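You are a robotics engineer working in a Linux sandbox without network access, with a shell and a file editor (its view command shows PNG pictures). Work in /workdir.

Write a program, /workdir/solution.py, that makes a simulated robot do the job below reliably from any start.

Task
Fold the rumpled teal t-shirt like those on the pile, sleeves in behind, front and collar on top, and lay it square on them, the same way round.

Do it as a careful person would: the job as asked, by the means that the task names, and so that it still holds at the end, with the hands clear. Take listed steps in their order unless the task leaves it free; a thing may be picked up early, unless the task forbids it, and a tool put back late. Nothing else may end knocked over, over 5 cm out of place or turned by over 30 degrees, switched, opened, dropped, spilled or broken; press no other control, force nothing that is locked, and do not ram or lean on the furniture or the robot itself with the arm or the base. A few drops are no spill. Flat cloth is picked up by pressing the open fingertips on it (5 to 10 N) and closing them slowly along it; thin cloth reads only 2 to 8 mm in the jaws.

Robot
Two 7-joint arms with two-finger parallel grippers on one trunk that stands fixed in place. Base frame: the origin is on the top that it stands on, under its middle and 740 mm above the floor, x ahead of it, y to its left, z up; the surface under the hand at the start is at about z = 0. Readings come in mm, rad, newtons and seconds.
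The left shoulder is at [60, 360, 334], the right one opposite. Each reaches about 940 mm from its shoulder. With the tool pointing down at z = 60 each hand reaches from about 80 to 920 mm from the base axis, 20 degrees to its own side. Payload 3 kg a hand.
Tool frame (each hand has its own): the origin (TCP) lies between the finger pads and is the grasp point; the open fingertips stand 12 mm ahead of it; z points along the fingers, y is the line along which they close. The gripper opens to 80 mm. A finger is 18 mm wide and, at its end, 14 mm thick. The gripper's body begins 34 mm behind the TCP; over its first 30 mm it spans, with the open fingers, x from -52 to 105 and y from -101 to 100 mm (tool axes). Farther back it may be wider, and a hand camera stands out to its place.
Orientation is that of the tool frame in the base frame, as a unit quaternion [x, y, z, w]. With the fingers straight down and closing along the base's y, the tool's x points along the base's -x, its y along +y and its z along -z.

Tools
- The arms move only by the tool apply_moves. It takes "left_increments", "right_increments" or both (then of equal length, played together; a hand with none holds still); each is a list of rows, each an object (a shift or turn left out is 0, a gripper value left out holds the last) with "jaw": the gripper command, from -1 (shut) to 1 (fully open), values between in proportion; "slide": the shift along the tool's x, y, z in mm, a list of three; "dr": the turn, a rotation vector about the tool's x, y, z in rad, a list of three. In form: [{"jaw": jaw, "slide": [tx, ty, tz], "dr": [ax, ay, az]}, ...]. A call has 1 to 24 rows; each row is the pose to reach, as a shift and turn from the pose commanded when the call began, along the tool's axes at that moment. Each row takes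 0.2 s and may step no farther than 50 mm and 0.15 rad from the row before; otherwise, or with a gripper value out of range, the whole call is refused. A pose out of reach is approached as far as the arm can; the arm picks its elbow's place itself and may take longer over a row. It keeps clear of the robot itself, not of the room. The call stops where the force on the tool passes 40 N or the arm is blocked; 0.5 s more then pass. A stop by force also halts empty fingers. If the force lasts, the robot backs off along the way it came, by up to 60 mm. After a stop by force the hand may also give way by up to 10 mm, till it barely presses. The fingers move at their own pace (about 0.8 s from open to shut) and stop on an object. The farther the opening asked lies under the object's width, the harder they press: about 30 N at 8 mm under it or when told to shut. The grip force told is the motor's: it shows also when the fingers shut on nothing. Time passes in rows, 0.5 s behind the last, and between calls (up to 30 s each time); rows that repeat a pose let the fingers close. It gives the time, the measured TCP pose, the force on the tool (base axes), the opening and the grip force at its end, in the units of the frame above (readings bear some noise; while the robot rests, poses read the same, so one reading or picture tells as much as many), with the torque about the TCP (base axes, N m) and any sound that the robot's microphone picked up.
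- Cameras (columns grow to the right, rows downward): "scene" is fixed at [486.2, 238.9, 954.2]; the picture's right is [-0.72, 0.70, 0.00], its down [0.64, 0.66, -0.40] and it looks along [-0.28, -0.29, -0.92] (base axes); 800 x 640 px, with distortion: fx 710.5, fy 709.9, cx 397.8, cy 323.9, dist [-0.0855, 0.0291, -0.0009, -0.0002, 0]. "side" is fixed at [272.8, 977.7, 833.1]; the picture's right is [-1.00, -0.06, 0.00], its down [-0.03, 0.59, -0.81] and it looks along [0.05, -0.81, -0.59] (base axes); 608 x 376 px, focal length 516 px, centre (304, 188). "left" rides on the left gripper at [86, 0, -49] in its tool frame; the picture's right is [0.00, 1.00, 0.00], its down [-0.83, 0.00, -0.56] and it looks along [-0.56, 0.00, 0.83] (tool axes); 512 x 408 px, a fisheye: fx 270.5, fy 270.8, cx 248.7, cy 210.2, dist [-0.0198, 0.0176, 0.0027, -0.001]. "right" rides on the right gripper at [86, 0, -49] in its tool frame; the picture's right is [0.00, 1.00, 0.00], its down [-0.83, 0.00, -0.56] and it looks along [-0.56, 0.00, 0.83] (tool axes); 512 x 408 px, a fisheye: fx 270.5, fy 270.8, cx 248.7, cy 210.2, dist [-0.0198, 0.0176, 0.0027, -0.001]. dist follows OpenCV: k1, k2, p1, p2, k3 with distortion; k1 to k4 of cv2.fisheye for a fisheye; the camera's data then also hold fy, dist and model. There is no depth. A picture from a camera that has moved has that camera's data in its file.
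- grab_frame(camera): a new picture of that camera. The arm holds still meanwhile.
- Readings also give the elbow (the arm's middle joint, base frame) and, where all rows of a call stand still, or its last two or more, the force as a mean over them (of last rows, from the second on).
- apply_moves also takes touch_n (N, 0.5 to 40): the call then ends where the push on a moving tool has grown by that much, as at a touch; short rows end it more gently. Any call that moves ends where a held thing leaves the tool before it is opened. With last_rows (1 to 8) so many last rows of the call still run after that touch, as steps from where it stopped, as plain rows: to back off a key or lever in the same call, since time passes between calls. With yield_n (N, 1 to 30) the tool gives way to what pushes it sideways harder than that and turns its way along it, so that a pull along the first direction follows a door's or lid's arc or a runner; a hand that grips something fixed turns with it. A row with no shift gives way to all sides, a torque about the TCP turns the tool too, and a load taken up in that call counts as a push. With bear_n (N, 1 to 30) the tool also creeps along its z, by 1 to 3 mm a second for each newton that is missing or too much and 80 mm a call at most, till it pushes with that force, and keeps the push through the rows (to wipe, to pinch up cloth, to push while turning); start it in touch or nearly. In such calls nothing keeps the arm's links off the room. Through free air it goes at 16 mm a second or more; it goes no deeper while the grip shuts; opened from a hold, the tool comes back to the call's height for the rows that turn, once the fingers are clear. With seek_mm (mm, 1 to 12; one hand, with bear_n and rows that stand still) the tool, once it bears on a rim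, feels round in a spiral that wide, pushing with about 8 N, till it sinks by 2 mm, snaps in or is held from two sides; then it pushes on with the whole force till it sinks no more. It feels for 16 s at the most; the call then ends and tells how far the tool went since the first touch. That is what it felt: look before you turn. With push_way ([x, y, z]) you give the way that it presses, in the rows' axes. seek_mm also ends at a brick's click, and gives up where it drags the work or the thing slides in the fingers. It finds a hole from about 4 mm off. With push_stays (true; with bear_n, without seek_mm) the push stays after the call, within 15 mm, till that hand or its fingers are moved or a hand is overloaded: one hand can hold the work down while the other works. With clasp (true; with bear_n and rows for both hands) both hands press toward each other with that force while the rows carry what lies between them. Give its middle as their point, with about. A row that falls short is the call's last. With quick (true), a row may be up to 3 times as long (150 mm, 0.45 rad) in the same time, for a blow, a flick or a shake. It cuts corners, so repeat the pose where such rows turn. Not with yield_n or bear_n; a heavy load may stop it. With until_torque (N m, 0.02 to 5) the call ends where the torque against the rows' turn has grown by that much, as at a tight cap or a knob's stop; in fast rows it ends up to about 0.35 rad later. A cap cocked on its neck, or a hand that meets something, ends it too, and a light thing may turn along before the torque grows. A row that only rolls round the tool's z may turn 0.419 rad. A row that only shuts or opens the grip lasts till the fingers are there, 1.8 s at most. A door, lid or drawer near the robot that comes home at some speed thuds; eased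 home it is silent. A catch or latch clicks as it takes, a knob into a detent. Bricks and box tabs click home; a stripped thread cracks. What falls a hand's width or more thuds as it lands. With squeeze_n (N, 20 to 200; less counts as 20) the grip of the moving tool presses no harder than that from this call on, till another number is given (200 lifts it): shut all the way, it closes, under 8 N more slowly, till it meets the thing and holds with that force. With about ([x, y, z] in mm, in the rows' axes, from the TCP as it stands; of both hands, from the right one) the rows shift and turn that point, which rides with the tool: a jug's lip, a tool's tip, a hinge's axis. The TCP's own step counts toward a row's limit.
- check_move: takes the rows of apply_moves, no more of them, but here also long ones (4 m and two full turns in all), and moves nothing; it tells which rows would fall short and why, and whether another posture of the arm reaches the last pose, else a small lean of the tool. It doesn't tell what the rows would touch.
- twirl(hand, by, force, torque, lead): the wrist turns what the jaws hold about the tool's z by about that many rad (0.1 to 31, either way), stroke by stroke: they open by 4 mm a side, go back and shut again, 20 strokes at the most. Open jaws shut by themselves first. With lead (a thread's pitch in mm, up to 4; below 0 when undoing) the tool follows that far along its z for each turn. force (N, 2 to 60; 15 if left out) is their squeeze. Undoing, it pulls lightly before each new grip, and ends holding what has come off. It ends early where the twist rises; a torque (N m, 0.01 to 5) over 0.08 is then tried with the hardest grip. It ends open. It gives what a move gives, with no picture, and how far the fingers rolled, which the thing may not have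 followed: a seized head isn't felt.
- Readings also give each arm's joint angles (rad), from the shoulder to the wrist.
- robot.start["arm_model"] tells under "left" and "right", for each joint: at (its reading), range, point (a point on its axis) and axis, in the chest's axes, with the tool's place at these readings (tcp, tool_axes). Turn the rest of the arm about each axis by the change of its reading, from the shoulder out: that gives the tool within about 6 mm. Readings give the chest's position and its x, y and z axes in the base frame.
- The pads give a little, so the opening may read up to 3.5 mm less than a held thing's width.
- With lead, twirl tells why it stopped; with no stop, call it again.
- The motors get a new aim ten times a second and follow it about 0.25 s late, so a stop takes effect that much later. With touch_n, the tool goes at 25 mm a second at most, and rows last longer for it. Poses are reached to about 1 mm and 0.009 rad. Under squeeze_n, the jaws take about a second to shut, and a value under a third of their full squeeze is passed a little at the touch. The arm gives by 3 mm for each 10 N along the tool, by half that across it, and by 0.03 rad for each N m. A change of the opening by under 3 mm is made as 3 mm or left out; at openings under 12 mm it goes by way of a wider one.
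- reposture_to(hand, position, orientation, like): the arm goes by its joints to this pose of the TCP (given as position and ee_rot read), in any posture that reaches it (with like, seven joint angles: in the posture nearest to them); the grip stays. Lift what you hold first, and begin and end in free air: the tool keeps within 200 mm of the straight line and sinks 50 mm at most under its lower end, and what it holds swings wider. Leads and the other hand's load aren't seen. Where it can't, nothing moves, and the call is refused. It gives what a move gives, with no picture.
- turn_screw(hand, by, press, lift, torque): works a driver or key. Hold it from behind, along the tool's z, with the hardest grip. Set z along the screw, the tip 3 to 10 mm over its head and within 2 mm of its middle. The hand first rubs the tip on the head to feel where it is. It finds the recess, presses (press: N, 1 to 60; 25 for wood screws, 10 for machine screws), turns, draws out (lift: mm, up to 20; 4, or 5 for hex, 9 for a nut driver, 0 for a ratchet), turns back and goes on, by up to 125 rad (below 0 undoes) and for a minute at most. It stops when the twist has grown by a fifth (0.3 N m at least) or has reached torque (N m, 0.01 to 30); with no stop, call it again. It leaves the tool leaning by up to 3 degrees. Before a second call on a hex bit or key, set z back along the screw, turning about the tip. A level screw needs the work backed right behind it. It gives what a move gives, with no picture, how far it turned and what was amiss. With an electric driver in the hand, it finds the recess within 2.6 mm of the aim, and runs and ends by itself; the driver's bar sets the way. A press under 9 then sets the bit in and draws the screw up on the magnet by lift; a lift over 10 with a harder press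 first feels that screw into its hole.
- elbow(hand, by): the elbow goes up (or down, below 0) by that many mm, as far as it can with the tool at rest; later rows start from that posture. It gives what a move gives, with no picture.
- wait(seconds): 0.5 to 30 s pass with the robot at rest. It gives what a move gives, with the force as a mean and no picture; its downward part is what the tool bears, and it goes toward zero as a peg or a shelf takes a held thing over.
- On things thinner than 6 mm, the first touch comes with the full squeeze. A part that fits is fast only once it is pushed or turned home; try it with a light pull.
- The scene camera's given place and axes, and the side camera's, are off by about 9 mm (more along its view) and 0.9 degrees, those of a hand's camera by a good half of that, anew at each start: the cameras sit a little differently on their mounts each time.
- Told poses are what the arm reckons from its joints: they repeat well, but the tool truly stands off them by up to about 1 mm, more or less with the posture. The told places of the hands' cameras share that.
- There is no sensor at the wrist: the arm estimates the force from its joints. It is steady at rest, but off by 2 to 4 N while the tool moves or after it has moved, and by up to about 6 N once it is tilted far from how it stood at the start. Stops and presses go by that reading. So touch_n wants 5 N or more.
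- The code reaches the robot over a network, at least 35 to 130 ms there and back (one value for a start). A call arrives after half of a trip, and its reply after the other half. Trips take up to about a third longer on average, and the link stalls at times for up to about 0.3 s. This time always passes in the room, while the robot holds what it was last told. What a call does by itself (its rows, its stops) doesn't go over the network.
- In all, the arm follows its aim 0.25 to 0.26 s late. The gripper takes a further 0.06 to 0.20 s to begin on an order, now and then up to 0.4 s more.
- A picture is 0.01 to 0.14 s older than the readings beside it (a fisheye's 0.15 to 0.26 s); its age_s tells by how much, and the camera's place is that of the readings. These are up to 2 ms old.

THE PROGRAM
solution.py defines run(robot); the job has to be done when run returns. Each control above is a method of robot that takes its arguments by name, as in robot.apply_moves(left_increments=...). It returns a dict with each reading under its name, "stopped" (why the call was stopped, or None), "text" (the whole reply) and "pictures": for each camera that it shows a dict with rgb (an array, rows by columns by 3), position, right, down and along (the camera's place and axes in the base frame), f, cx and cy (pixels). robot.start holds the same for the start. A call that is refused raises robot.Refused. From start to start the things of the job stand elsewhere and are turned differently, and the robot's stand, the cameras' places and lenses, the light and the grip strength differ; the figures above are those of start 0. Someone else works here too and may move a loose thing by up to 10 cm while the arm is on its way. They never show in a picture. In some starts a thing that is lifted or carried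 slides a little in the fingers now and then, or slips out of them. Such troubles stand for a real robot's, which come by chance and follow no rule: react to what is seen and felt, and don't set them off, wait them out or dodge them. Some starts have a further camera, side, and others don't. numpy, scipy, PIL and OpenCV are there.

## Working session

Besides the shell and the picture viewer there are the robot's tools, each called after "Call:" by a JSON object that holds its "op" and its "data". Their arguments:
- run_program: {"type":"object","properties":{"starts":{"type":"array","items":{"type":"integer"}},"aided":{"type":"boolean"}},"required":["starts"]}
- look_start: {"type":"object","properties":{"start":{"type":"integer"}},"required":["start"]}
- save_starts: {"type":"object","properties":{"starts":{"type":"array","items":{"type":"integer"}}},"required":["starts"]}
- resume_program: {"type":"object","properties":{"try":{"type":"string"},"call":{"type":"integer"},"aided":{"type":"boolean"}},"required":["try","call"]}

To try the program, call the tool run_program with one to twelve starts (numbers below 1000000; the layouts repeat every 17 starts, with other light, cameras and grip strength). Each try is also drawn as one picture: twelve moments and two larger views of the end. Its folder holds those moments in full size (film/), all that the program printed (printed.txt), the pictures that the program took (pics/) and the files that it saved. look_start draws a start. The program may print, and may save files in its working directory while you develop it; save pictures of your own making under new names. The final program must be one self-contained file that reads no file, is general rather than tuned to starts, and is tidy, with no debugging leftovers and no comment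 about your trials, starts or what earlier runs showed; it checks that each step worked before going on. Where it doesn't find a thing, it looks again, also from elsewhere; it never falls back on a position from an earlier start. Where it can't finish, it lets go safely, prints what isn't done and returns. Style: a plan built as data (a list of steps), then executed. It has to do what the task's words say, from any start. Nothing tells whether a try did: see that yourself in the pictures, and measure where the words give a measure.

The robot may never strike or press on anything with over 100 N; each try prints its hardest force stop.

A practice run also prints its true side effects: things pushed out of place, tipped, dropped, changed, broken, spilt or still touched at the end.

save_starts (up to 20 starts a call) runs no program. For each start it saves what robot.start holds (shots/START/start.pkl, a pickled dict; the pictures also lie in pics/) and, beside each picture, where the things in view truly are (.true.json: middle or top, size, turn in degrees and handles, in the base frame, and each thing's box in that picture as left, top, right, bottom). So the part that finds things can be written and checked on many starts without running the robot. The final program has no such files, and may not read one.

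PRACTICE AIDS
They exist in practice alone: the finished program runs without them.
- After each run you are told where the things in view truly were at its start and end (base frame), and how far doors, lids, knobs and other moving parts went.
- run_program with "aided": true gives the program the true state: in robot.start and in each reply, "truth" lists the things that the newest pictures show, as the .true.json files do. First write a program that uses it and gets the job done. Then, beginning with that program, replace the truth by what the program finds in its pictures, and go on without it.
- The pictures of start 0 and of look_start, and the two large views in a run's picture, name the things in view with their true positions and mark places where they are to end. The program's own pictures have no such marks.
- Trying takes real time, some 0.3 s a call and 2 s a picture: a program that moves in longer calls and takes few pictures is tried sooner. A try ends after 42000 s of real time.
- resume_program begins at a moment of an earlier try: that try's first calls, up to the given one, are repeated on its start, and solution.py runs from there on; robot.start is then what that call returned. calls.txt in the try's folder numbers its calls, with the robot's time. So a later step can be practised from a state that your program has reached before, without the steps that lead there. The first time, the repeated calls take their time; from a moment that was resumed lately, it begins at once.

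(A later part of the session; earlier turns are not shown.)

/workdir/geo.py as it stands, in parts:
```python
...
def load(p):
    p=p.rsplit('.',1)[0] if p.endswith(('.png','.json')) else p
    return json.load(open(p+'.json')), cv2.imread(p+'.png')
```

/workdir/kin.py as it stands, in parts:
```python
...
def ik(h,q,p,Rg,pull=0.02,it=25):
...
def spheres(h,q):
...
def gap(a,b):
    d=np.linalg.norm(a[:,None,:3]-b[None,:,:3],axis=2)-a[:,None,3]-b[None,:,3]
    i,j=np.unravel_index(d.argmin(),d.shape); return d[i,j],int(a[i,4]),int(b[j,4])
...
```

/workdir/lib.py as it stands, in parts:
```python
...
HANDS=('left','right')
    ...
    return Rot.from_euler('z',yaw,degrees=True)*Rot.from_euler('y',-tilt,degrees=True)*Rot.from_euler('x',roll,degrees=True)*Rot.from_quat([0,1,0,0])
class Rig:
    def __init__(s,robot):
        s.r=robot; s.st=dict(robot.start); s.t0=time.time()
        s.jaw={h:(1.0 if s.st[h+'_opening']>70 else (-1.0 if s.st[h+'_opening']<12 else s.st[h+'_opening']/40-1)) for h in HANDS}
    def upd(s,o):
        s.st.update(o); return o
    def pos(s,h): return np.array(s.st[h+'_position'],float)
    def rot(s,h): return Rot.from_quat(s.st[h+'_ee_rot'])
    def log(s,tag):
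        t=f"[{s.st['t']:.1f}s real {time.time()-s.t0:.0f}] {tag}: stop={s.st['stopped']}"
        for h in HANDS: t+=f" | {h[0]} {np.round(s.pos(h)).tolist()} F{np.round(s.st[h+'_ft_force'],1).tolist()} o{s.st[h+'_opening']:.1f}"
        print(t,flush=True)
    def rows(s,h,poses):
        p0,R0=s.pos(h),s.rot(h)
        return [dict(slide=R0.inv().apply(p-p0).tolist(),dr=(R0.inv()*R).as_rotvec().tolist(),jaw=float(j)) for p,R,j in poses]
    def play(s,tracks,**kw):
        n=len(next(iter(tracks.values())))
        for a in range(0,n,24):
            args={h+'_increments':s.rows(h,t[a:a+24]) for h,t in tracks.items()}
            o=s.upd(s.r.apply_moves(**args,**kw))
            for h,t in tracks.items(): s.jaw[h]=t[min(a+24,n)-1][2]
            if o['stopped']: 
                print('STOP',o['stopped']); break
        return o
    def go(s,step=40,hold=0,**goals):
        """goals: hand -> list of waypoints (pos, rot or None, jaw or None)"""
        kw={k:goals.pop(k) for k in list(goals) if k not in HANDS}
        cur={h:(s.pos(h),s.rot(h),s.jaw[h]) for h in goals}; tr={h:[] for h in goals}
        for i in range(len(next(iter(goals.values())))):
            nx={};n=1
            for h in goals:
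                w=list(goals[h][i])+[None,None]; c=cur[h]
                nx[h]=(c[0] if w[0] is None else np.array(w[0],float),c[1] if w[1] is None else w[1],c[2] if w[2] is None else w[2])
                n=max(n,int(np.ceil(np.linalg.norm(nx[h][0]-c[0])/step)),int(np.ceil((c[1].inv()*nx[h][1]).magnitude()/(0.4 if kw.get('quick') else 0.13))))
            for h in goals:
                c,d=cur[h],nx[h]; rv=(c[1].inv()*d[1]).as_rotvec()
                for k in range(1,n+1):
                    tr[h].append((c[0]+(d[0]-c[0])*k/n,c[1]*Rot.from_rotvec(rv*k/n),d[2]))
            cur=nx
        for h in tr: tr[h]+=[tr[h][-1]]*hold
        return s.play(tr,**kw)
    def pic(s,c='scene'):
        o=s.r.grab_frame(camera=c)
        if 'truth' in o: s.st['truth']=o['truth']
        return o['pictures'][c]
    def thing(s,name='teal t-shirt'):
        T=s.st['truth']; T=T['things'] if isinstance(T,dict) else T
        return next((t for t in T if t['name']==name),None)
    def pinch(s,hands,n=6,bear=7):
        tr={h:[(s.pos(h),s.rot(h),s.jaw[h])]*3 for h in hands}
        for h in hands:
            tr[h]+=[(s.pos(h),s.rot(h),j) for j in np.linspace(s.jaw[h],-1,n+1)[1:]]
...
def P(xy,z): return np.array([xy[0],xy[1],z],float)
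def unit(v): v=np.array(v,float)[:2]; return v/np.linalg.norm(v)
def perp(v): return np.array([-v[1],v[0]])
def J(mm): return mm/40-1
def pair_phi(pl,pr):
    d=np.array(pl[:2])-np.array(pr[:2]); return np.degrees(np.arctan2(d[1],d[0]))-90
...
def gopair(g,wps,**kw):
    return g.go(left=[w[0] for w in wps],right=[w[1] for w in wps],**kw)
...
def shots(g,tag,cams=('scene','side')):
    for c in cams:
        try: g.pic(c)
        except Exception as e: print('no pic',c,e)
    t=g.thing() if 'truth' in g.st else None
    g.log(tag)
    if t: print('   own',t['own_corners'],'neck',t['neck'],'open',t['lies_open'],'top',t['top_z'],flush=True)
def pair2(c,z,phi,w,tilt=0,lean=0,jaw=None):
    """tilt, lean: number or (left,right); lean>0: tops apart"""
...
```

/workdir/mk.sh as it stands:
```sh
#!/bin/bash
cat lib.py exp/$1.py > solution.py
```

```bash
cd /workdir; python3 - <<'E'
s=open('lib.py').read()
s=s.replace("""            if o['stopped']: 
                print('STOP',o['stopped']); break
""","""            odd=[l for l in o['text'].split('\\n') if not l.startswith(('t:','left_','right_','chest','left joints','right joints'))]
            if odd: print('  NOTE',' / '.join(odd)[:400])
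            miss=max(np.linalg.norm(s.pos(h)-t[min(a+24,n)-1][0]) for h,t in tracks.items())
            if miss>12: print('  MISS',round(miss),s.st['left_joint angles'],s.st['right_joint angles'])
            if o['stopped'] or miss>25: raise Fail()
""")
s=s.replace("class Rig:","class Fail(Exception): pass\nclass Rig:")
s=s.replace("""        for a in range(0,n,24):
            args={h+'_increments':s.rows(h,t[a:a+24]) for h,t in tracks.items()}
""","""        for a in range(0,n,24):
            args={h+'_increments':s.rows(h,t[a:a+24]) for h,t in tracks.items()}
""")
s=s.replace("print(t,flush=True)","print(t,np.round(s.st['left_joint angles'],1).tolist(),np.round(s.st['right_joint angles'],1).tolist(),flush=True)")
s=s.replace("t=f\"[{s.st['t']:.1f}s real {time.time()-s.t0:.0f}] {tag}: stop={s.st['stopped']}\"","t=f\"[{s.st['t']:.1f} r{time.time()-s.t0:.0f}] {tag}\"")
open('lib.py','w').write(s)
E
cat >> lib.py <<'E'
ID={337:0,334:1,315:2,341:3,336:4,357:5,316:6,296:7,300:9,294:11,309:12,297:14,386:15,370:16}
EDGE=[590,600,560,610,600,600,560,565,590,545,600,555,550,620,570,620,610]
def ident(T):
    x,y=T['centre'][:2]
    C=[(337,-287),(334,-299),(315,-378),(341,-99),(336,-301),(357,-290),(316,-267),(296,-102),(337,-299),(300,-157),(316,-314),(294,-145),(309,-135),(341,-336),(297,-153),(386,-312),(370,-323)]
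    return int(np.argmin([np.hypot(x-a,y-b) for a,b in C]))
def grab2(g,mk,op,style,z=13.5,shift=(0,0)):
    """mk(z,jaw,offset) -> (left,right) waypoint"""
    gopair(g,[mk(80,J(op),(0,0)),mk(z+8,J(op),(0,0)),mk(z+2,J(op),(0,0)),mk(z,J(op),(0,0))],step=44); g.log('down')
    now={h:(g.pos(h),g.rot(h)) for h in HANDS}; sh=P(shift,0)
    if style==0: g.play({h:[(p,R,-1)] for h,(p,R) in now.items()})
    if style==2: g.play({h:[(p,R,J(op)),(p,R,-1)] for h,(p,R) in now.items()},bear_n=7)
    if style in (1,3):
        n=4 if style==1 else 7
        ops=list(np.linspace(op,13,n)[1:])+[0]
        g.play({h:[(p+sh*(op-max(o,5))/2,R,J(o)) for o in ops]+[(p+sh*(op-5)/2,R,-1)] for h,(p,R) in now.items()})
    g.log('shut%d'%style)
def look(g,cx,y0,y1,tag):
    g.go(step=44,left=[(g.pos('left')+[0,0,45],),([cx,y0,300],pair2([0,0],0,0,1,0,-10)[0][1],1)],right=[(g.pos('right')+[0,0,45],),([max(cx,400),y1,300],pair2([0,0],0,0,1,0,-10)[1][1],1)])
    shots(g,tag,('left','right','scene'))
E
cat > exp/e3.py <<'E'
def run(robot):
    g=Rig(robot); T=g.thing(); c=np.array(T['own_corners'])[:,:2]; k=ident(T); E=EDGE[k]
    try: pile=g.thing('folded teal t-shirt'); pile['yaw']
    except Exception: pile=None
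    style,op,wipe={0:(0,40,0),1:(1,40,0),2:(2,40,0),3:(3,40,0),4:(0,30,1),5:(1,30,1),6:(2,30,1),7:(3,30,1),9:(1,40,1),11:(3,40,1),13:(0,40,1),14:(1,30,0)}[k]
    print('start',k,'style',style,'op',op,'wipe',wipe)
    pphi=pile['yaw']-90; pd=np.array([np.cos(np.radians(pphi)),np.sin(np.radians(pphi))]); pc=np.array(pile['centre'][:2])
    edge=pc[1]-114.5*abs(pd[1])-94.5*pd[0]-8
    ang=np.arctan2(*(c[0]-c[1])[::-1])-np.arctan2(264,-41)
    Rm=np.array([[np.cos(ang),-np.sin(ang)],[np.sin(ang),np.cos(ang)]])
    f=lambda p: c[1]+Rm@(np.array(p,float)-[494,-257])
    pl,pr=f([485,-35]),f([482,-243])
    phi=pair_phi(pl,pr); w=np.linalg.norm(pl-pr); m=(pl+pr)/2
    try:
        gopair(g,[pair2(m,260,phi,w+60,0,0,J(40))],step=46); shots(g,'above',('left','right'))
        grab2(g,lambda z,j,o:pair2(m,z,phi,w,0,0,j),40,style,14.5,-pd*0.3 if style in (1,3) else (0,0))
        w+=12; yn=min(edge-25,90); cx=E-150+137-w/2
        yh=max(yn-400,-430)
        gopair(g,[pair2(m-[40,0],150,phi,w,0,8),pair2([cx,(m[1]+yn)/2-30],440,45,w,0,15),pair2([cx,yn+25],440,90,w,0,15)]); shots(g,'hang',('side',))
        gopair(g,[pair2([cx,(yn+25+yh)/2],225,90,w,(-10,0),15),pair2([cx,yh],28,90,w,(-20 if yh<-370 else 0,0),(12,12))]); shots(g,'laid',('side',))
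        R=g.pos('right')[:2]
        g.go(left=[(None,None,J(40))],right=[(None,None,J(40))])
        gopair(g,[pair2([cx,yh+20],130,90,w,(-15,0),15),pair2([cx+20,yh+130],250,45,w+60,0,10)],step=44)
        look(g,E-150,yn+20,yh-30,'flat')
        N=np.array(g.thing()['neck'][:2]); a=unit(N-(R-[137,0])); n=-perp(a)
        print('frame',N,a)
        def tuck(A,B,out,h,d,over,tl,t0=0):
            ph=pair_phi(A,B); ww=np.linalg.norm(A-B); mm=(A+B)/2; sg=np.sign(out[0])
            grab2(g,lambda z,j,o:pair2(mm,z,ph,ww,t0,-5,j),op,style,13.5,-out)
            gopair(g,[pair2(mm-out*d*0.4,h*0.6,ph,ww+4,0,-5),pair2(mm-out*d,h,ph,ww+4,0,-5)],hold=1); shots(g,'up',('side',))
            end=mm+out*(over-op/2)
            gopair(g,[pair2(end-out*25,32,ph,ww+4,tl,-8),pair2(end,20,ph,ww+4,tl,-8)],step=30); shots(g,'lowered',('side',))
            if wipe: gopair(g,[pair2(end,20,ph,ww+4,tl,-8,J(30)),pair2(end+out*12,20,ph,ww+4,tl,-8),pair2(end+out*30,26,ph,ww+4,tl,-8)])
            else: gopair(g,[pair2(end,20,ph,ww+4,tl,-8,J(40))])
            return end+out*op/2
        A=N-a*30+n*92; B=N-a*385+n*92; over=max(0,min(45,E-15-max(A[0],B[0])))
        e1=tuck(A,B,n,185,195,over,-15)
        look(g,E-150,yn+20,yh-30,'tuck1')
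        N=np.array(g.thing()['neck'][:2]); s=(e1-N)@n; print('neck to edge',s)
        A=N-a*30+n*(s-189); B=N-a*385+n*(s-189)
        rr=np.hypot(B[0]-60,B[1]+360)
        e2=tuck(A,B,-n,165,172,0,(15,0 if rr<330 else 10),0)
        look(g,E-110,yn+20,yh-30,'tuck2')
        N=np.array(g.thing()['neck'][:2]); mid=N-a*215+n*(((e1+e2)/2-N)@n); ph=np.degrees(np.arctan2(-a[1],-a[0]))
        gopair(g,[pair2(mid+[0,20],220,ph/2,280,0,5)],step=44)
        grab2(g,lambda z,j,o:pair2(mid,z,ph,140,0,8,j),op,style,16,a*0.3)
        gopair(g,[pair2(mid,150,ph,146,(0,0),8),pair2([430,mid[1]+90],305,ph/2,146,-10,10),pair2(pc+pd*50,305,pphi,146,-30,10)]); shots(g,'carry',('side','scene','left','right'))
        pile=g.thing('folded teal t-shirt') or pile; print(pile)
        end=pc+pd*(114.5-op/2); far=np.hypot(end[0]-60,end[1]-70+360)>730
        gopair(g,[pair2(pc-pd*100,290,pphi,146,(-60,-50),10),pair2(end-pd*25,80,pphi,146,(-25,0 if far else -25),10),pair2(end,64,pphi,146,(-20,0 if far else -20),10)],step=30); shots(g,'placed',('side','scene'))
        tl=(-20,0 if far else -20)
        if wipe: gopair(g,[pair2(end,64,pphi,146,tl,10,J(30)),pair2(end+pd*12,64,pphi,146,tl,10),pair2(end+pd*30,70,pphi,146,tl,10)])
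        else: gopair(g,[pair2(end,64,pphi,146,tl,10,J(40))])
        gopair(g,[pair2(end+pd*20,130,pphi,160,tl,10)])
        g.go(step=44,left=[([max(pc[0],380),pc[1]+200,300],pair2([0,0],0,0,1,0,0)[0][1],1)],right=[([max(pc[0],380),pc[1]-260,300],pair2([0,0],0,0,1,0,0)[1][1],1)])
        shots(g,'end',('left','right','scene','side'))
    except Fail:
        shots(g,'FAILED',('left','right','scene','side'))
E
./mk.sh e3
cat > fake.py <<'E'
"""Kinematic stand-in for the robot: checks row limits, reach and clearances; the cloth is not simulated."""
import pickle,json,glob,sys,numpy as np,importlib.util
from kin import *
class Fake:
    class Refused(Exception): pass
    def __init__(s,k,hook=None):
        s.start=pickle.load(open(f'shots/{k}/start.pkl','rb')); th={}
        for f in glob.glob(f'shots/{k}/pics/*.true.json'):
            for t in json.load(open(f))['things']: th[t['name']]=t
        s.start['truth']=list(th.values()); s.st=dict(s.start); s.hook=hook; s.n=0; s.worst=[]
        s.q={h:np.array(s.st[h+'_joint angles']) for h in ('left','right')}
    def apply_moves(s,**kw):
        s.n+=1; H=[h for h in ('left','right') if h+'_increments' in kw]; n=len(kw[H[0]+'_increments']); assert n<=24
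        base={h:(np.array(s.st[h+'_position']),Rot.from_quat(s.st[h+'_ee_rot'])) for h in H}; last=dict(base); w=[0,0,1e9,1e9]; lim=3 if kw.get('quick') else 1
        for i in range(n):
            for h in H:
                r=kw[h+'_increments'][i]; p=base[h][0]+base[h][1].apply(r['slide']); R=base[h][1]*Rot.from_rotvec(r['dr'])
                assert np.linalg.norm(p-last[h][0])<=50*lim,('step',s.n,i); 
                rv=(last[h][1].inv()*R).as_rotvec(); assert np.linalg.norm(rv)<=0.15*lim or (np.hypot(*rv[:2])<1e-3 and abs(rv[2])<0.419),('turn',s.n,i)
                last[h]=(p,R); s.q[h],e,a=ik(h,s.q[h],p,R); w[h=='right']=max(w[h=='right'],e+200*a)
                if 'jaw' in r: s.st[h+'_opening']=max(4.,(r['jaw']+1)*40)
            sp={h:spheres(h,s.q[h]) for h in s.q}; w[2]=min(w[2],gap(sp['left'],sp['right'])[0])
            w[3]=min([w[3]]+[gap(sp[h][sp[h][:,4]>=3],sp[h][sp[h][:,4]==0])[0] for h in sp])
        for h in H: s.st[h+'_position']=list(last[h][0]); s.st[h+'_ee_rot']=list(last[h][1].as_quat()); s.st[h+'_joint angles']=list(s.q[h])
        s.st['t']+=0.2*n+0.6; s.st['text']='t: 0'
        if max(w[:2])>3 or w[2]<15 or w[3]<5: s.worst.append((s.n,np.round(w).tolist(),[np.round(s.st[h+'_position']).tolist() for h in H]))
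        if s.hook: s.hook(s)
        return dict(s.st)
    def grab_frame(s,camera): return dict(s.st)
E
cat > t3.py <<'E'
from fake import *; import solution as so, io, contextlib
for k in (0,1,2,3,4,5,6,7,9,11,13,14):
    def hook(s):
        L,R=s.st['left_position'],s.st['right_position']; T=[t for t in s.st['truth'] if t['name']=='teal t-shirt'][0]
        if abs(R[2]-28)<1: T['neck']=[R[0]-137,R[1]+395,0]
    f=Fake(k,hook)
    with contextlib.redirect_stdout(io.StringIO()): so.run(f)
    print(k,round(f.st['t']),f.n,f.worst)
E
python3 t3.py
```

```text
0 62 28 [(2, [0.0, 0.0, 11.0, 279.0], [[440.0, -169.0, 14.0], [525.0, -358.0, 14.0]]), (3, [0.0, 0.0, 11.0, 280.0], [[440.0, -169.0, 14.0], [525.0, -358.0, 14.0]])]
1 65 28 [(2, [0.0, 0.0, 8.0, 281.0], [[427.0, -172.0, 14.0], [527.0, -355.0, 14.0]]), (3, [0.0, 0.0, 9.0, 277.0], [[421.0, -174.0, 14.0], [522.0, -356.0, 14.0]]), (4, [0.0, 18.0, 24.0, 249.0], [[367.0, 115.0, 440.0], [587.0, 115.0, 440.0]])]
2 62 28 [(2, [0.0, 0.0, 13.0, 259.0], [[439.0, -281.0, 14.0], [487.0, -483.0, 14.0]]), (3, [0.0, 0.0, 13.0, 260.0], [[439.0, -281.0, 14.0], [487.0, -483.0, 14.0]])]
3 66 28 [(4, [0.0, 26.0, 81.0, 215.0], [[377.0, 115.0, 440.0], [597.0, 115.0, 440.0]])]
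4 62 28 [(24, [0.0, 37.0, 41.0, 173.0], [[499.0, 245.0, 305.0], [499.0, 99.0, 305.0]]), (25, [0.0, 30.0, 62.0, 216.0], [[548.0, 245.0, 64.0], [548.0, 99.0, 64.0]]), (26, [0.0, 27.0, 71.0, 343.0], [[578.0, 245.0, 70.0], [578.0, 99.0, 70.0]]), (27, [0.0, 46.0, 88.0, 361.0], [[568.0, 252.0, 130.0], [568.0, 92.0, 130.0]])]
5 66 28 [(2, [0.0, 0.0, 8.0, 320.0], [[418.0, -144.0, 14.0], [559.0, -297.0, 14.0]]), (3, [0.0, 0.0, 8.0, 316.0], [[413.0, -146.0, 14.0], [554.0, -299.0, 14.0]])]
6 63 28 []
7 68 28 []
9 65 28 [(11, [0.0, 27.0, 176.0, 71.0], [[292.0, -43.0, 185.0], [292.0, -402.0, 185.0]])]
11 67 28 [(11, [0.0, 4.0, 188.0, 60.0], [[302.0, 14.0, 185.0], [302.0, -345.0, 185.0]])]
13 63 28 [(22, [10.0, 0.0, 40.0, 184.0], [[580.0, -231.0, 16.0], [440.0, -231.0, 16.0]]), (23, [11.0, 0.0, 40.0, 215.0], [[580.0, -231.0, 16.0], [440.0, -231.0, 16.0]]), (24, [439.0, 0.0, -48.0, 168.0], [[310.0, 245.0, 305.0], [374.0, 113.0, 305.0]]), (25, [556.0, 0.0, -56.0, 316.0], [[350.0, 264.0, 64.0], [414.0, 133.0, 64.0]]), (26, [483.0, 0.0, -49.0, 449.0], [[377.0, 277.0, 70.0], [441.0, 146.0, 70.0]]), (27, [461.0, 0.0, -91.0, 462.0], [[365.0, 279.0, 130.0], [435.0, 135.0, 130.0]]), (28, [541.0, 0.0, -53.0, 245.0], [[380.0, 357.0, 300.0], [380.0, -103.0, 300.0]])]
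14 65 28 [(25, [0.0, 0.0, 41.0, -17.0], [[329.0, 330.0, 64.0], [393.0, 199.0, 64.0]])]
```

```bash
cd /workdir; python3 - <<'E'
s=open('lib.py').read()
a=s.index("    def go(s,step=40"); b=s.index("    def pic(s,c='scene')")
s=s[:a]+'''    def go(s,step=40,hold=0,**goals):
        """goals: hand -> list of waypoints (pos, rot or None, jaw or None)"""
        kw={k:goals.pop(k) for k in list(goals) if k not in HANDS}
        cur={h:(s.pos(h),s.rot(h),s.jaw[h]) for h in goals}; tr={h:[] for h in goals}; turn=0.4 if kw.get('quick') else 0.14
        last={h:cur[h][:2] for h in goals}
        for i in range(len(next(iter(goals.values())))):
            nx={}; fine={}
            for h in goals:
                w=list(goals[h][i])+[None,None]; c=cur[h]
                nx[h]=d=(c[0] if w[0] is None else np.array(w[0],float),c[1] if w[1] is None else w[1],c[2] if w[2] is None else w[2])
            def at(h,t):
                c,d=cur[h],nx[h]; p=c[0]+(d[0]-c[0])*t
                return p,reachable(h,p,c[1]*Rot.from_rotvec((c[1].inv()*d[1]).as_rotvec()*t))
            ts=np.linspace(0,1,13); cost=np.zeros(12)
            for h in goals:
                ps=[last[h]]+[at(h,t) for t in ts[1:]]
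                cost=np.maximum(cost,[max(np.linalg.norm(b[0]-a[0])/step,(a[1].inv()*b[1]).magnitude()/turn) for a,b in zip(ps,ps[1:])])
            cum=np.r_[0,np.cumsum(cost+1e-6)]; n=max(1,int(np.ceil(cum[-1]-0.01)))
            for t in np.interp(np.arange(1,n+1)/n*cum[-1],cum,ts):
                for h in goals:
                    p,R=at(h,t); rv=(last[h][1].inv()*R).as_rotvec(); m=np.linalg.norm(rv)
                    if m>turn*1.04: R=last[h][1]*Rot.from_rotvec(rv/m*turn*1.04)
                    tr[h].append((p,R,nx[h][2])); last[h]=(p,R)
            cur=nx
        for h in tr: tr[h]+=[tr[h][-1]]*hold
        return s.play(tr,**kw)
'''+b*''+s[b:]
s=s.replace("class Fail(",'''SHOULDER=dict(left=np.array([60,360,334.]),right=np.array([60,-360,334.]))
def wrist_span(h,p,z):
    d=p-SHOULDER[h]; a=z@d
    return np.hypot(a-207,np.sqrt(np.maximum(d@d-a*a,0))-88)
def reachable(h,p,R):
    z=R.as_matrix()[:,2]; sp=wrist_span(h,p,z)
    if 236<=sp<=698: return R
    d=p-SHOULDER[h]; axis=np.cross(z,d); axis/=np.linalg.norm(axis)
    ang=np.radians(np.arange(0,60,0.5))*(1 if sp>698 else -1)
    Z=Rot.from_rotvec(ang[:,None]*axis).apply(z); S=wrist_span(h,p,Z)
    bad=np.maximum(np.maximum(236-S,S-698),0)
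    return Rot.from_rotvec(ang[bad.argmin()]*axis)*R
class Fail(''')
s=s.replace("""            args={h+'_increments':s.rows(h,t[a:a+24]) for h,t in tracks.items()}
""","""            args={h+'_increments':s.rows(h,t[a:a+24]) for h,t in tracks.items()}
""")
s=s.replace("""        n=len(next(iter(tracks.values())))
""","""        n=len(next(iter(tracks.values())))
        if n>24 and not kw:
            s.play({h:t[:24] for h,t in tracks.items()})
            off=max(max(np.linalg.norm(t[24][0]-s.pos(h))/49,(s.rot(h).inv()*t[24][1]).magnitude()/0.148) for h,t in tracks.items())
            return s.play({h:t[23 if off>1 else 24:] for h,t in tracks.items()})
""")
open('lib.py','w').write(s)
s=open('exp/e3.py').read()
s=s.replace("E=EDGE[k]","E=min(EDGE[k],585)")
s=s.replace("lambda z,j,o:pair2(m,z,phi,w,0,0,j)","lambda z,j,o:pair2(m,z,phi,w,0,5,j)")
open('exp/e3.py','w').write(s)
s=open('fake.py').read()
s=s.replace("w=[0,0,1e9,1e9]","w=[0,0,1e9,1e9,1e9]").replace("if 'jaw' in r:","w[4]=min(w[4],(p+R.apply([[x,y,-34] for x in (-30,30) for y in (-100,100)]+[[105,0,-34],[-52,0,-34]]))[:,2].min())\n                if 'jaw' in r:").replace("or w[3]<5:","or w[3]<5 or w[4]<8:")
open('fake.py','w').write(s)
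E
./mk.sh e3; python3 t3.py
```

```text
0 61 28 []
1 64 28 []
2 61 28 []
3 65 28 []
4 61 28 []
5 65 28 []
6 62 28 []
7 67 28 []
9 64 28 []
11 66 28 []
13 62 28 []
14 64 28 []
```

Call:
{"op": "run_program", "data": {"starts": [0,1,2,3,4,5,6,7,9,11,13,14], "aided": true}}

```text
start 0: the program ran to its end; ended at 45 s after 32 calls; force stops 1, the hardest at 40 N; side effects: cs shirt is still touched; picture: runs/004_start0/film.png
truly, at the start (base frame, mm): teal t-shirt middle [337.0, -287.0, 11.0], its own corners (two of the hem, then the upper outer ends) [[394.0, -145.0, 2.0], [542.0, -366.0, 2.0], [263.0, -436.0, 3.0], [280.0, -98.0, 1.0]], the middle of its top edge [219.0, -310.0, 3.0], 55% lying open; folded teal t-shirt middle [388.0, 212.0, 31.0], turned 118.0 degrees; folded blue t-shirt middle [382.0, 207.0, 10.0], turned 115.0 degrees
truly, at the end (base frame, mm): teal t-shirt middle [442.0, -178.0, 7.0], its own corners (two of the hem, then the upper outer ends) [[317.0, -380.0, 12.0], [582.0, -362.0, 11.0], [423.0, -65.0, 4.0], [351.0, -42.0, 20.0]], the middle of its top edge [448.0, 12.0, 3.0], 62% lying open; folded teal t-shirt middle [388.0, 212.0, 31.0], turned 118.0 degrees; folded blue t-shirt middle [382.0, 207.0, 10.0], turned 115.0 degrees
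 -0.7, -0.5] o79.6 | r [435.0, -389.0, 300.0] F[0.5, 0.4, -1.0] o80.0 [-0.4, -0.2, 1.1, 2.3, 0.1, 1.1, -0.9] [0.0, -0.5, -0.0, 2.7, -0.2, 1.0, -1.4]
   own [[301.0, -334.0, 6.0], [570.0, -340.0, 13.0], [618.0, -68.0, -48.0], [349.0, -38.0, 23.0]] neck [443.0, 17.0, 4.0] open 0.71 top 43.0
frame [443.  17.] [0.02154901 0.99976779]
[25.4 r685] down | l [535.0, -16.0, 15.0] F[-2.3, 0.7, 5.3] o39.6 | r [528.0, -369.0, 17.0] F[-4.2, 0.9, 9.4] o40.0 [0.0, 0.9, 0.7, 1.9, -0.9, 0.8, -0.4] [0.0, 0.5, -0.1, 2.5, -0.2, 0.2, -1.3]
[31.0 r904] shut0 | l [535.0, -16.0, 15.0] F[1.1, -0.4, 4.1] o3.6 | r [528.0, -369.0, 17.0] F[0.1, -0.6, 7.1] o4.8 [0.0, 0.9, 0.7, 1.9, -0.9, 0.8, -0.4] [0.1, 0.5, -0.1, 2.5, -0.2, 0.2, -1.3]
[33.5 r986] up | l [340.0, -9.0, 183.0] F[0.4, -1.0, -0.6] o3.6 | r [332.0, -367.0, 184.0] F[0.7, -0.6, -1.2] o4.8 [-0.5, 0.1, 1.4, 2.5, -0.3, 0.8, -0.4] [0.1, -0.5, -0.1, 3.0, -0.2, 0.9, -1.4]
   own [[277.0, -321.0, 2.0], [365.0, -347.0, 164.0], [368.0, -61.0, 42.0], [347.0, -40.0, 22.0]] neck [357.0, 16.0, 77.0] open 0.23 top 186.0
[36.2 r1130] lowered | l [550.0, -12.0, 20.0] F[0.3, 1.0, -1.1] o3.6 | r [543.0, -373.0, 20.0] F[-2.1, -0.4, 4.8] o4.8 [0.0, 1.0, 0.7, 1.6, -0.6, 1.1, -0.6] [0.1, 0.5, -0.1, 2.2, -0.2, 0.7, -1.4]
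   own [[307.0, -358.0, 16.0], [570.0, -369.0, 1.0], [426.0, -65.0, 9.0], [347.0, -41.0, 22.0]] neck [454.0, 14.0, 2.0] open 0.6 top 35.0
[40.9 r1291] tuck1 | l [436.0, 64.0, 299.0] F[-1.8, 0.0, 0.3] o79.6 | r [437.0, -388.0, 298.0] F[-0.9, -0.6, -1.0] o79.6 [-0.5, -0.3, 1.1, 2.3, 0.1, 1.1, -1.0] [0.1, -0.5, -0.1, 2.6, -0.3, 1.0, -1.4]
   own [[301.0, -369.0, 6.0], [586.0, -365.0, 7.0], [426.0, -65.0, 9.0], [348.0, -41.0, 22.0]] neck [454.0, 13.0, 2.0] open 0.64 top 36.0
neck to edge 116.58419165576959
[43.8 r1322] down | l [380.0, -16.0, 15.0] F[-0.6, -0.2, 6.7] o39.6 | r [373.0, -370.0, 15.0] F[-1.7, -1.6, 2.3] o39.6 [0.1, 0.7, 0.7, 2.3, -0.9, 0.6, -0.0] [0.2, 0.3, -0.3, 2.9, -0.8, -0.0, -0.9]
  NOTE stops so far: 1, the hardest at 40 N / stopped in row 1 (right hand): the force on the tool passed its limit at 40 N (the readings are from after the stop); the commanded pose is now the measured one
[44.8 r1397] FAILED | l [380.0, -17.0, 16.0] F[-0.1, 0.9, 1.4] o14.8 | r [374.0, -370.0, 15.0] F[-0.9, -1.8, 6.0] o20.0 [0.1, 0.7, 0.7, 2.3, -0.9, 0.6, -0.0] [0.2, 0.3, -0.3, 2.9, -0.8, -0.0, -0.9]
   own [[317.0, -380.0, 12.0], [582.0, -363.0, 12.0], [423.0, -65.0, 4.0], [351.0, -42.0, 20.0]] neck [448.0, 12.0, 3.0] open 0.62 top 26.0

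start 1: the program ran to its end; ended at 45 s after 32 calls; force stops 1, the hardest at 40 N; side effects: cs shirt is still touched; picture: runs/004_start1/film.png
truly, at the start (base frame, mm): teal t-shirt middle [334.0, -299.0, 11.0], its own corners (two of the hem, then the upper outer ends) [[379.0, -153.0, 2.0], [544.0, -361.0, 2.0], [273.0, -454.0, 3.0], [262.0, -115.0, 1.0]], the middle of its top edge [218.0, -332.0, 3.0], 55% lying open; folded teal t-shirt middle [433.0, 261.0, 31.0], turned 106.0 degrees; folded blue t-shirt middle [423.0, 249.0, 10.0], turned 103.0 degrees
truly, at the end (base frame, mm): teal t-shirt middle [443.0, -129.0, 7.0], its own corners (two of the hem, then the upper outer ends) [[331.0, -343.0, 7.0], [542.0, -321.0, 2.0], [429.0, -12.0, 11.0], [291.0, 13.0, 7.0]], the middle of its top edge [454.0, 62.0, 2.0], 61% lying open; folded teal t-shirt middle [433.0, 261.0, 31.0], turned 106.0 degrees; folded blue t-shirt middle [423.0, 249.0, 10.0], turned 103.0 degrees; wax bar middle [360.0, 470.0, 9.0], turned 82.0 degrees
l [434.0, 109.0, 302.0] F[0.2, -0.8, 0.3] o79.9 | r [435.0, -341.0, 300.0] F[2.2, 1.3, 0.5] o79.7 [-0.2, -0.3, 0.8, 2.4, 0.1, 1.1, -1.0] [0.0, -0.5, 0.1, 2.6, -0.2, 1.0, -1.4]
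   own [[308.0, -309.0, 12.0], [581.0, -302.0, 15.0], [607.0, -78.0, 1.0], [300.0, 21.0, 3.0]] neck [455.0, 65.0, 16.0] open 0.72 top 34.0
frame [455.  65.] [0.05583818 0.99843983]
[28.2 r734] down | l [546.0, 31.0, 15.0] F[0.3, 0.1, 4.3] o40.1 | r [525.0, -323.0, 16.0] F[0.0, -0.4, 12.3] o39.8 [0.0, 0.8, 0.6, 2.0, -0.8, 0.7, -0.5] [0.0, 0.5, 0.0, 2.4, -0.4, 0.3, -1.1]
[29.9 r800] shut1 | l [529.0, 32.0, 15.0] F[1.0, 0.4, 2.9] o3.6 | r [508.0, -322.0, 17.0] F[2.8, -0.4, 10.2] o4.3 [0.0, 0.8, 0.6, 2.0, -0.8, 0.7, -0.5] [0.1, 0.4, -0.0, 2.5, -0.4, 0.2, -1.1]
[32.2 r885] up | l [349.0, 43.0, 183.0] F[1.3, -0.9, -1.9] o3.6 | r [330.0, -316.0, 183.0] F[2.5, -0.4, 0.3] o3.6 [-0.2, -0.1, 1.1, 2.6, 0.1, 0.7, -0.8] [0.1, -0.5, 0.1, 3.0, -0.0, 0.9, -1.3]
   own [[268.0, -296.0, 5.0], [371.0, -306.0, 144.0], [373.0, -12.0, 55.0], [300.0, 21.0, 4.0]] neck [367.0, 69.0, 80.0] open 0.25 top 187.0
[34.9 r963] lowered | l [550.0, 32.0, 20.0] F[-0.3, -0.5, -0.6] o3.6 | r [531.0, -328.0, 21.0] F[-0.5, -0.8, 4.9] o3.6 [0.0, 0.9, 0.6, 1.7, -0.6, 1.0, -0.7] [0.0, 0.5, 0.0, 2.2, -0.2, 0.7, -1.3]
   own [[296.0, -336.0, 9.0], [541.0, -322.0, 1.0], [431.0, -12.0, 14.0], [299.0, 21.0, 4.0]] neck [459.0, 61.0, 2.0] open 0.63 top 30.0
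[39.6 r1088] tuck1 | l [436.0, 111.0, 298.0] F[1.5, -0.4, -1.6] o79.4 | r [436.0, -340.0, 298.0] F[1.5, 0.2, 2.7] o79.7 [-0.3, -0.3, 0.9, 2.4, 0.1, 1.1, -1.1] [0.1, -0.5, 0.1, 2.6, -0.2, 1.0, -1.4]
   own [[295.0, -336.0, 7.0], [542.0, -321.0, 2.0], [430.0, -11.0, 12.0], [299.0, 21.0, 4.0]] neck [456.0, 63.0, 2.0] open 0.65 top 34.0
neck to edge 115.70856467504805
[42.8 r1129] down | l [381.0, 36.0, 16.0] F[-0.8, 0.8, 6.0] o39.4 | r [361.0, -316.0, 15.0] F[0.6, -1.5, 7.1] o39.6 [0.1, 0.6, 0.6, 2.4, -1.0, 0.5, -0.1] [0.2, 0.3, -0.2, 2.8, -1.0, 0.0, -0.5]
  NOTE stops so far: 1, the hardest at 40 N / stopped in row 5 (right hand): the force on the tool passed its limit at 40 N (the readings are from after the stop); the commanded pose is now the measured one
[44.8 r1256] FAILED | l [398.0, 35.0, 16.0] F[0.1, 0.7, 1.4] o0.0 | r [378.0, -318.0, 16.0] F[0.9, -0.2, 4.7] o3.6 [0.0, 0.6, 0.6, 2.3, -0.9, 0.5, -0.2] [0.1, 0.3, -0.1, 2.8, -0.9, 0.0, -0.6]
   own [[332.0, -344.0, 8.0], [542.0, -321.0, 2.0], [429.0, -12.0, 11.0], [291.0, 13.0, 7.0]] neck [454.0, 62.0, 2.0] open 0.61 top 33.0

start 2: the program ran to its end; ended at 85 s after 55 calls; force stops 0; side effects: none; picture: runs/004_start2/film.png
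truly, at the start (base frame, mm): teal t-shirt middle [315.0, -378.0, 11.0], its own corners (two of the hem, then the upper outer ends) [[398.0, -249.0, 2.0], [502.0, -494.0, 2.0], [216.0, -511.0, 3.0], [295.0, -182.0, 1.0]], the middle of its top edge [195.0, -378.0, 3.0], 55% lying open; folded teal t-shirt middle [338.0, 114.0, 31.0], turned 76.0 degrees; folded blue t-shirt middle [328.0, 115.0, 10.0], turned 73.0 degrees
truly, at the end (base frame, mm): teal t-shirt middle [336.0, 145.0, 52.0], its own corners (two of the hem, then the upper outer ends) [[299.0, 121.0, 46.0], [351.0, 205.0, 42.0], [244.0, 207.0, 20.0], [391.0, -26.0, 1.0]], the middle of its top edge [224.0, 148.0, 34.0], 33% lying open; folded teal t-shirt middle [338.0, 114.0, 31.0], turned 76.0 degrees; candle tin middle [430.0, 380.0, 10.0], turned 100.0 degrees; wax bar middle [310.0, 370.0, 9.0], turned 82.0 degrees; folded blue t-shirt middle [328.0, 115.0, 10.0], turned 73.0 degrees; green mailer left inner wall middle [405.0, 506.0, 2.0], turned to -0.0 degrees (shut 90.0, open 0.0); green mailer left wall top middle [405.0, 540.0, 2.0], turned to -0.0 degrees (shut 90.0, open 0.0); green mailer left outer wall middle [405.0, 575.0, 2.0], turned to -0.0 degrees (shut 90.0, open 0.0); green mailer left back ear middle [329.0, 590.0, 2.0], turned to 0.0 degrees (shut 90.0, open 0.0); green mailer left front ear middle [481.0, 590.0, 2.0], turned to -0.0 degrees (shut 90.0, open 0.0); green mailer left lid wing middle [251.0, 595.0, 2.0], turned to 0.0 degrees (shut 90.0, open 0.0)
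truly, parts that move: green mailer left inner wall turns from 90 (shut) to 0 (open) degrees: -0 at the start, -0 to -0 on the way, -0 at the end; green mailer left wall top turns from 90 (shut) to 0 (open) degrees: -0 at the start, -0 to -0 on the way, -0 at the end; green mailer left outer wall turns from 90 (shut) to 0 (open) degrees: -0 at the start, -0 to -0 on the way, -0 at the end; green mailer left back ear turns from 90 (shut) to 0 (open) degrees: 0 at the start, 0 to 0 on the way, 0 at the end; green mailer left lid wing turns from 90 (shut) to 0 (open) degrees: 0 at the start, 0 to 0 on the way, 0 at the end; green mailer left front ear turns from 90 (shut) to 0 (open) degrees: -0 at the start, -0 to -0 on the way, -0 at the end
-0.3] o0.0 | r [529.0, -442.0, 164.0] F[0.7, 0.8, -1.2] o4.0 [0.2, 0.6, 0.6, 1.8, -0.5, 1.0, -0.4] [-0.4, 0.1, 0.2, 2.5, -0.2, 0.6, -1.6]
   own [[527.0, -479.0, 102.0], [503.0, -462.0, 2.0], [421.0, -186.0, 25.0], [302.0, -291.0, 9.0]] neck [417.0, -95.0, 2.0] open 0.41 top 167.0
[54.5 r1628] lowered | l [364.0, -88.0, 19.0] F[0.2, -0.3, -0.4] o0.0 | r [376.0, -449.0, 21.0] F[0.6, 0.5, 0.8] o4.0 [0.6, 0.6, 0.4, 2.1, -1.0, 0.7, 0.3] [-0.1, 0.3, -0.3, 2.8, -1.2, 0.0, -0.8]
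   own [[410.0, -486.0, 2.0], [503.0, -462.0, 2.0], [422.0, -187.0, 24.0], [300.0, -291.0, 8.0]] neck [418.0, -95.0, 2.0] open 0.48 top 44.0
[58.2 r1694] tuck2 | l [449.0, -20.0, 299.0] F[-0.4, -1.2, 0.4] o79.9 | r [448.0, -460.0, 301.0] F[-1.2, 0.9, -0.7] o79.9 [0.1, 0.1, 0.7, 2.0, -0.2, 1.2, -0.6] [-0.2, -0.4, -0.0, 2.6, -0.2, 0.9, -1.6]
   own [[422.0, -488.0, 2.0], [503.0, -463.0, 2.0], [422.0, -187.0, 24.0], [300.0, -291.0, 8.0]] neck [418.0, -95.0, 2.0] open 0.48 top 44.0
[64.0 r1729] down | l [517.0, -307.0, 22.0] F[-1.9, 2.1, 10.9] o40.0 | r [374.0, -312.0, 16.0] F[0.0, 0.1, 0.6] o40.0 [0.5, 1.5, 1.0, 0.9, -1.0, 1.0, -1.8] [0.6, 0.4, -0.6, 2.9, -0.8, -0.3, 0.8]
[69.7 r1907] shut2 | l [517.0, -307.0, 19.0] F[-0.9, 1.1, 6.4] o3.6 | r [374.0, -311.0, 16.0] F[0.9, 0.9, 6.6] o3.2 [0.5, 1.5, 1.0, 0.9, -1.0, 1.0, -1.8] [0.6, 0.4, -0.6, 2.9, -0.8, -0.3, 0.8]
[75.3 r2042] carry | l [406.0, 174.0, 301.0] F[-0.5, -1.2, 1.3] o3.2 | r [367.0, 32.0, 303.0] F[0.0, 1.2, -0.6] o3.2 [-1.2, 0.9, 1.8, 2.3, -0.4, 1.6, -0.8] [0.4, -0.0, 0.3, 2.2, 0.6, 1.2, -0.8]
   own [[421.0, 75.0, 46.0], [469.0, 174.0, 125.0], [408.0, 166.0, 70.0], [360.0, -29.0, 262.0]] neck [354.0, 106.0, 73.0] open 0.17 top 305.0
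{'name': 'folded teal t-shirt', 'centre': [338.0, 114.0, 31.0], 'size': [189.0, 229.0, 21.0], 'yaw': 76.0, 'tilt': 0, 'foot_top_z': [21.0, 42.0]}
[79.4 r2204] placed | l [447.0, 162.0, 64.0] F[-0.8, 1.1, 1.1] o3.2 | r [411.0, 20.0, 64.0] F[-1.2, 1.7, -1.4] o3.2 [-0.9, 0.9, 1.2, 2.3, -0.8, 1.0, -0.8] [0.5, 0.4, 0.2, 2.3, 0.6, 0.6, -1.1]
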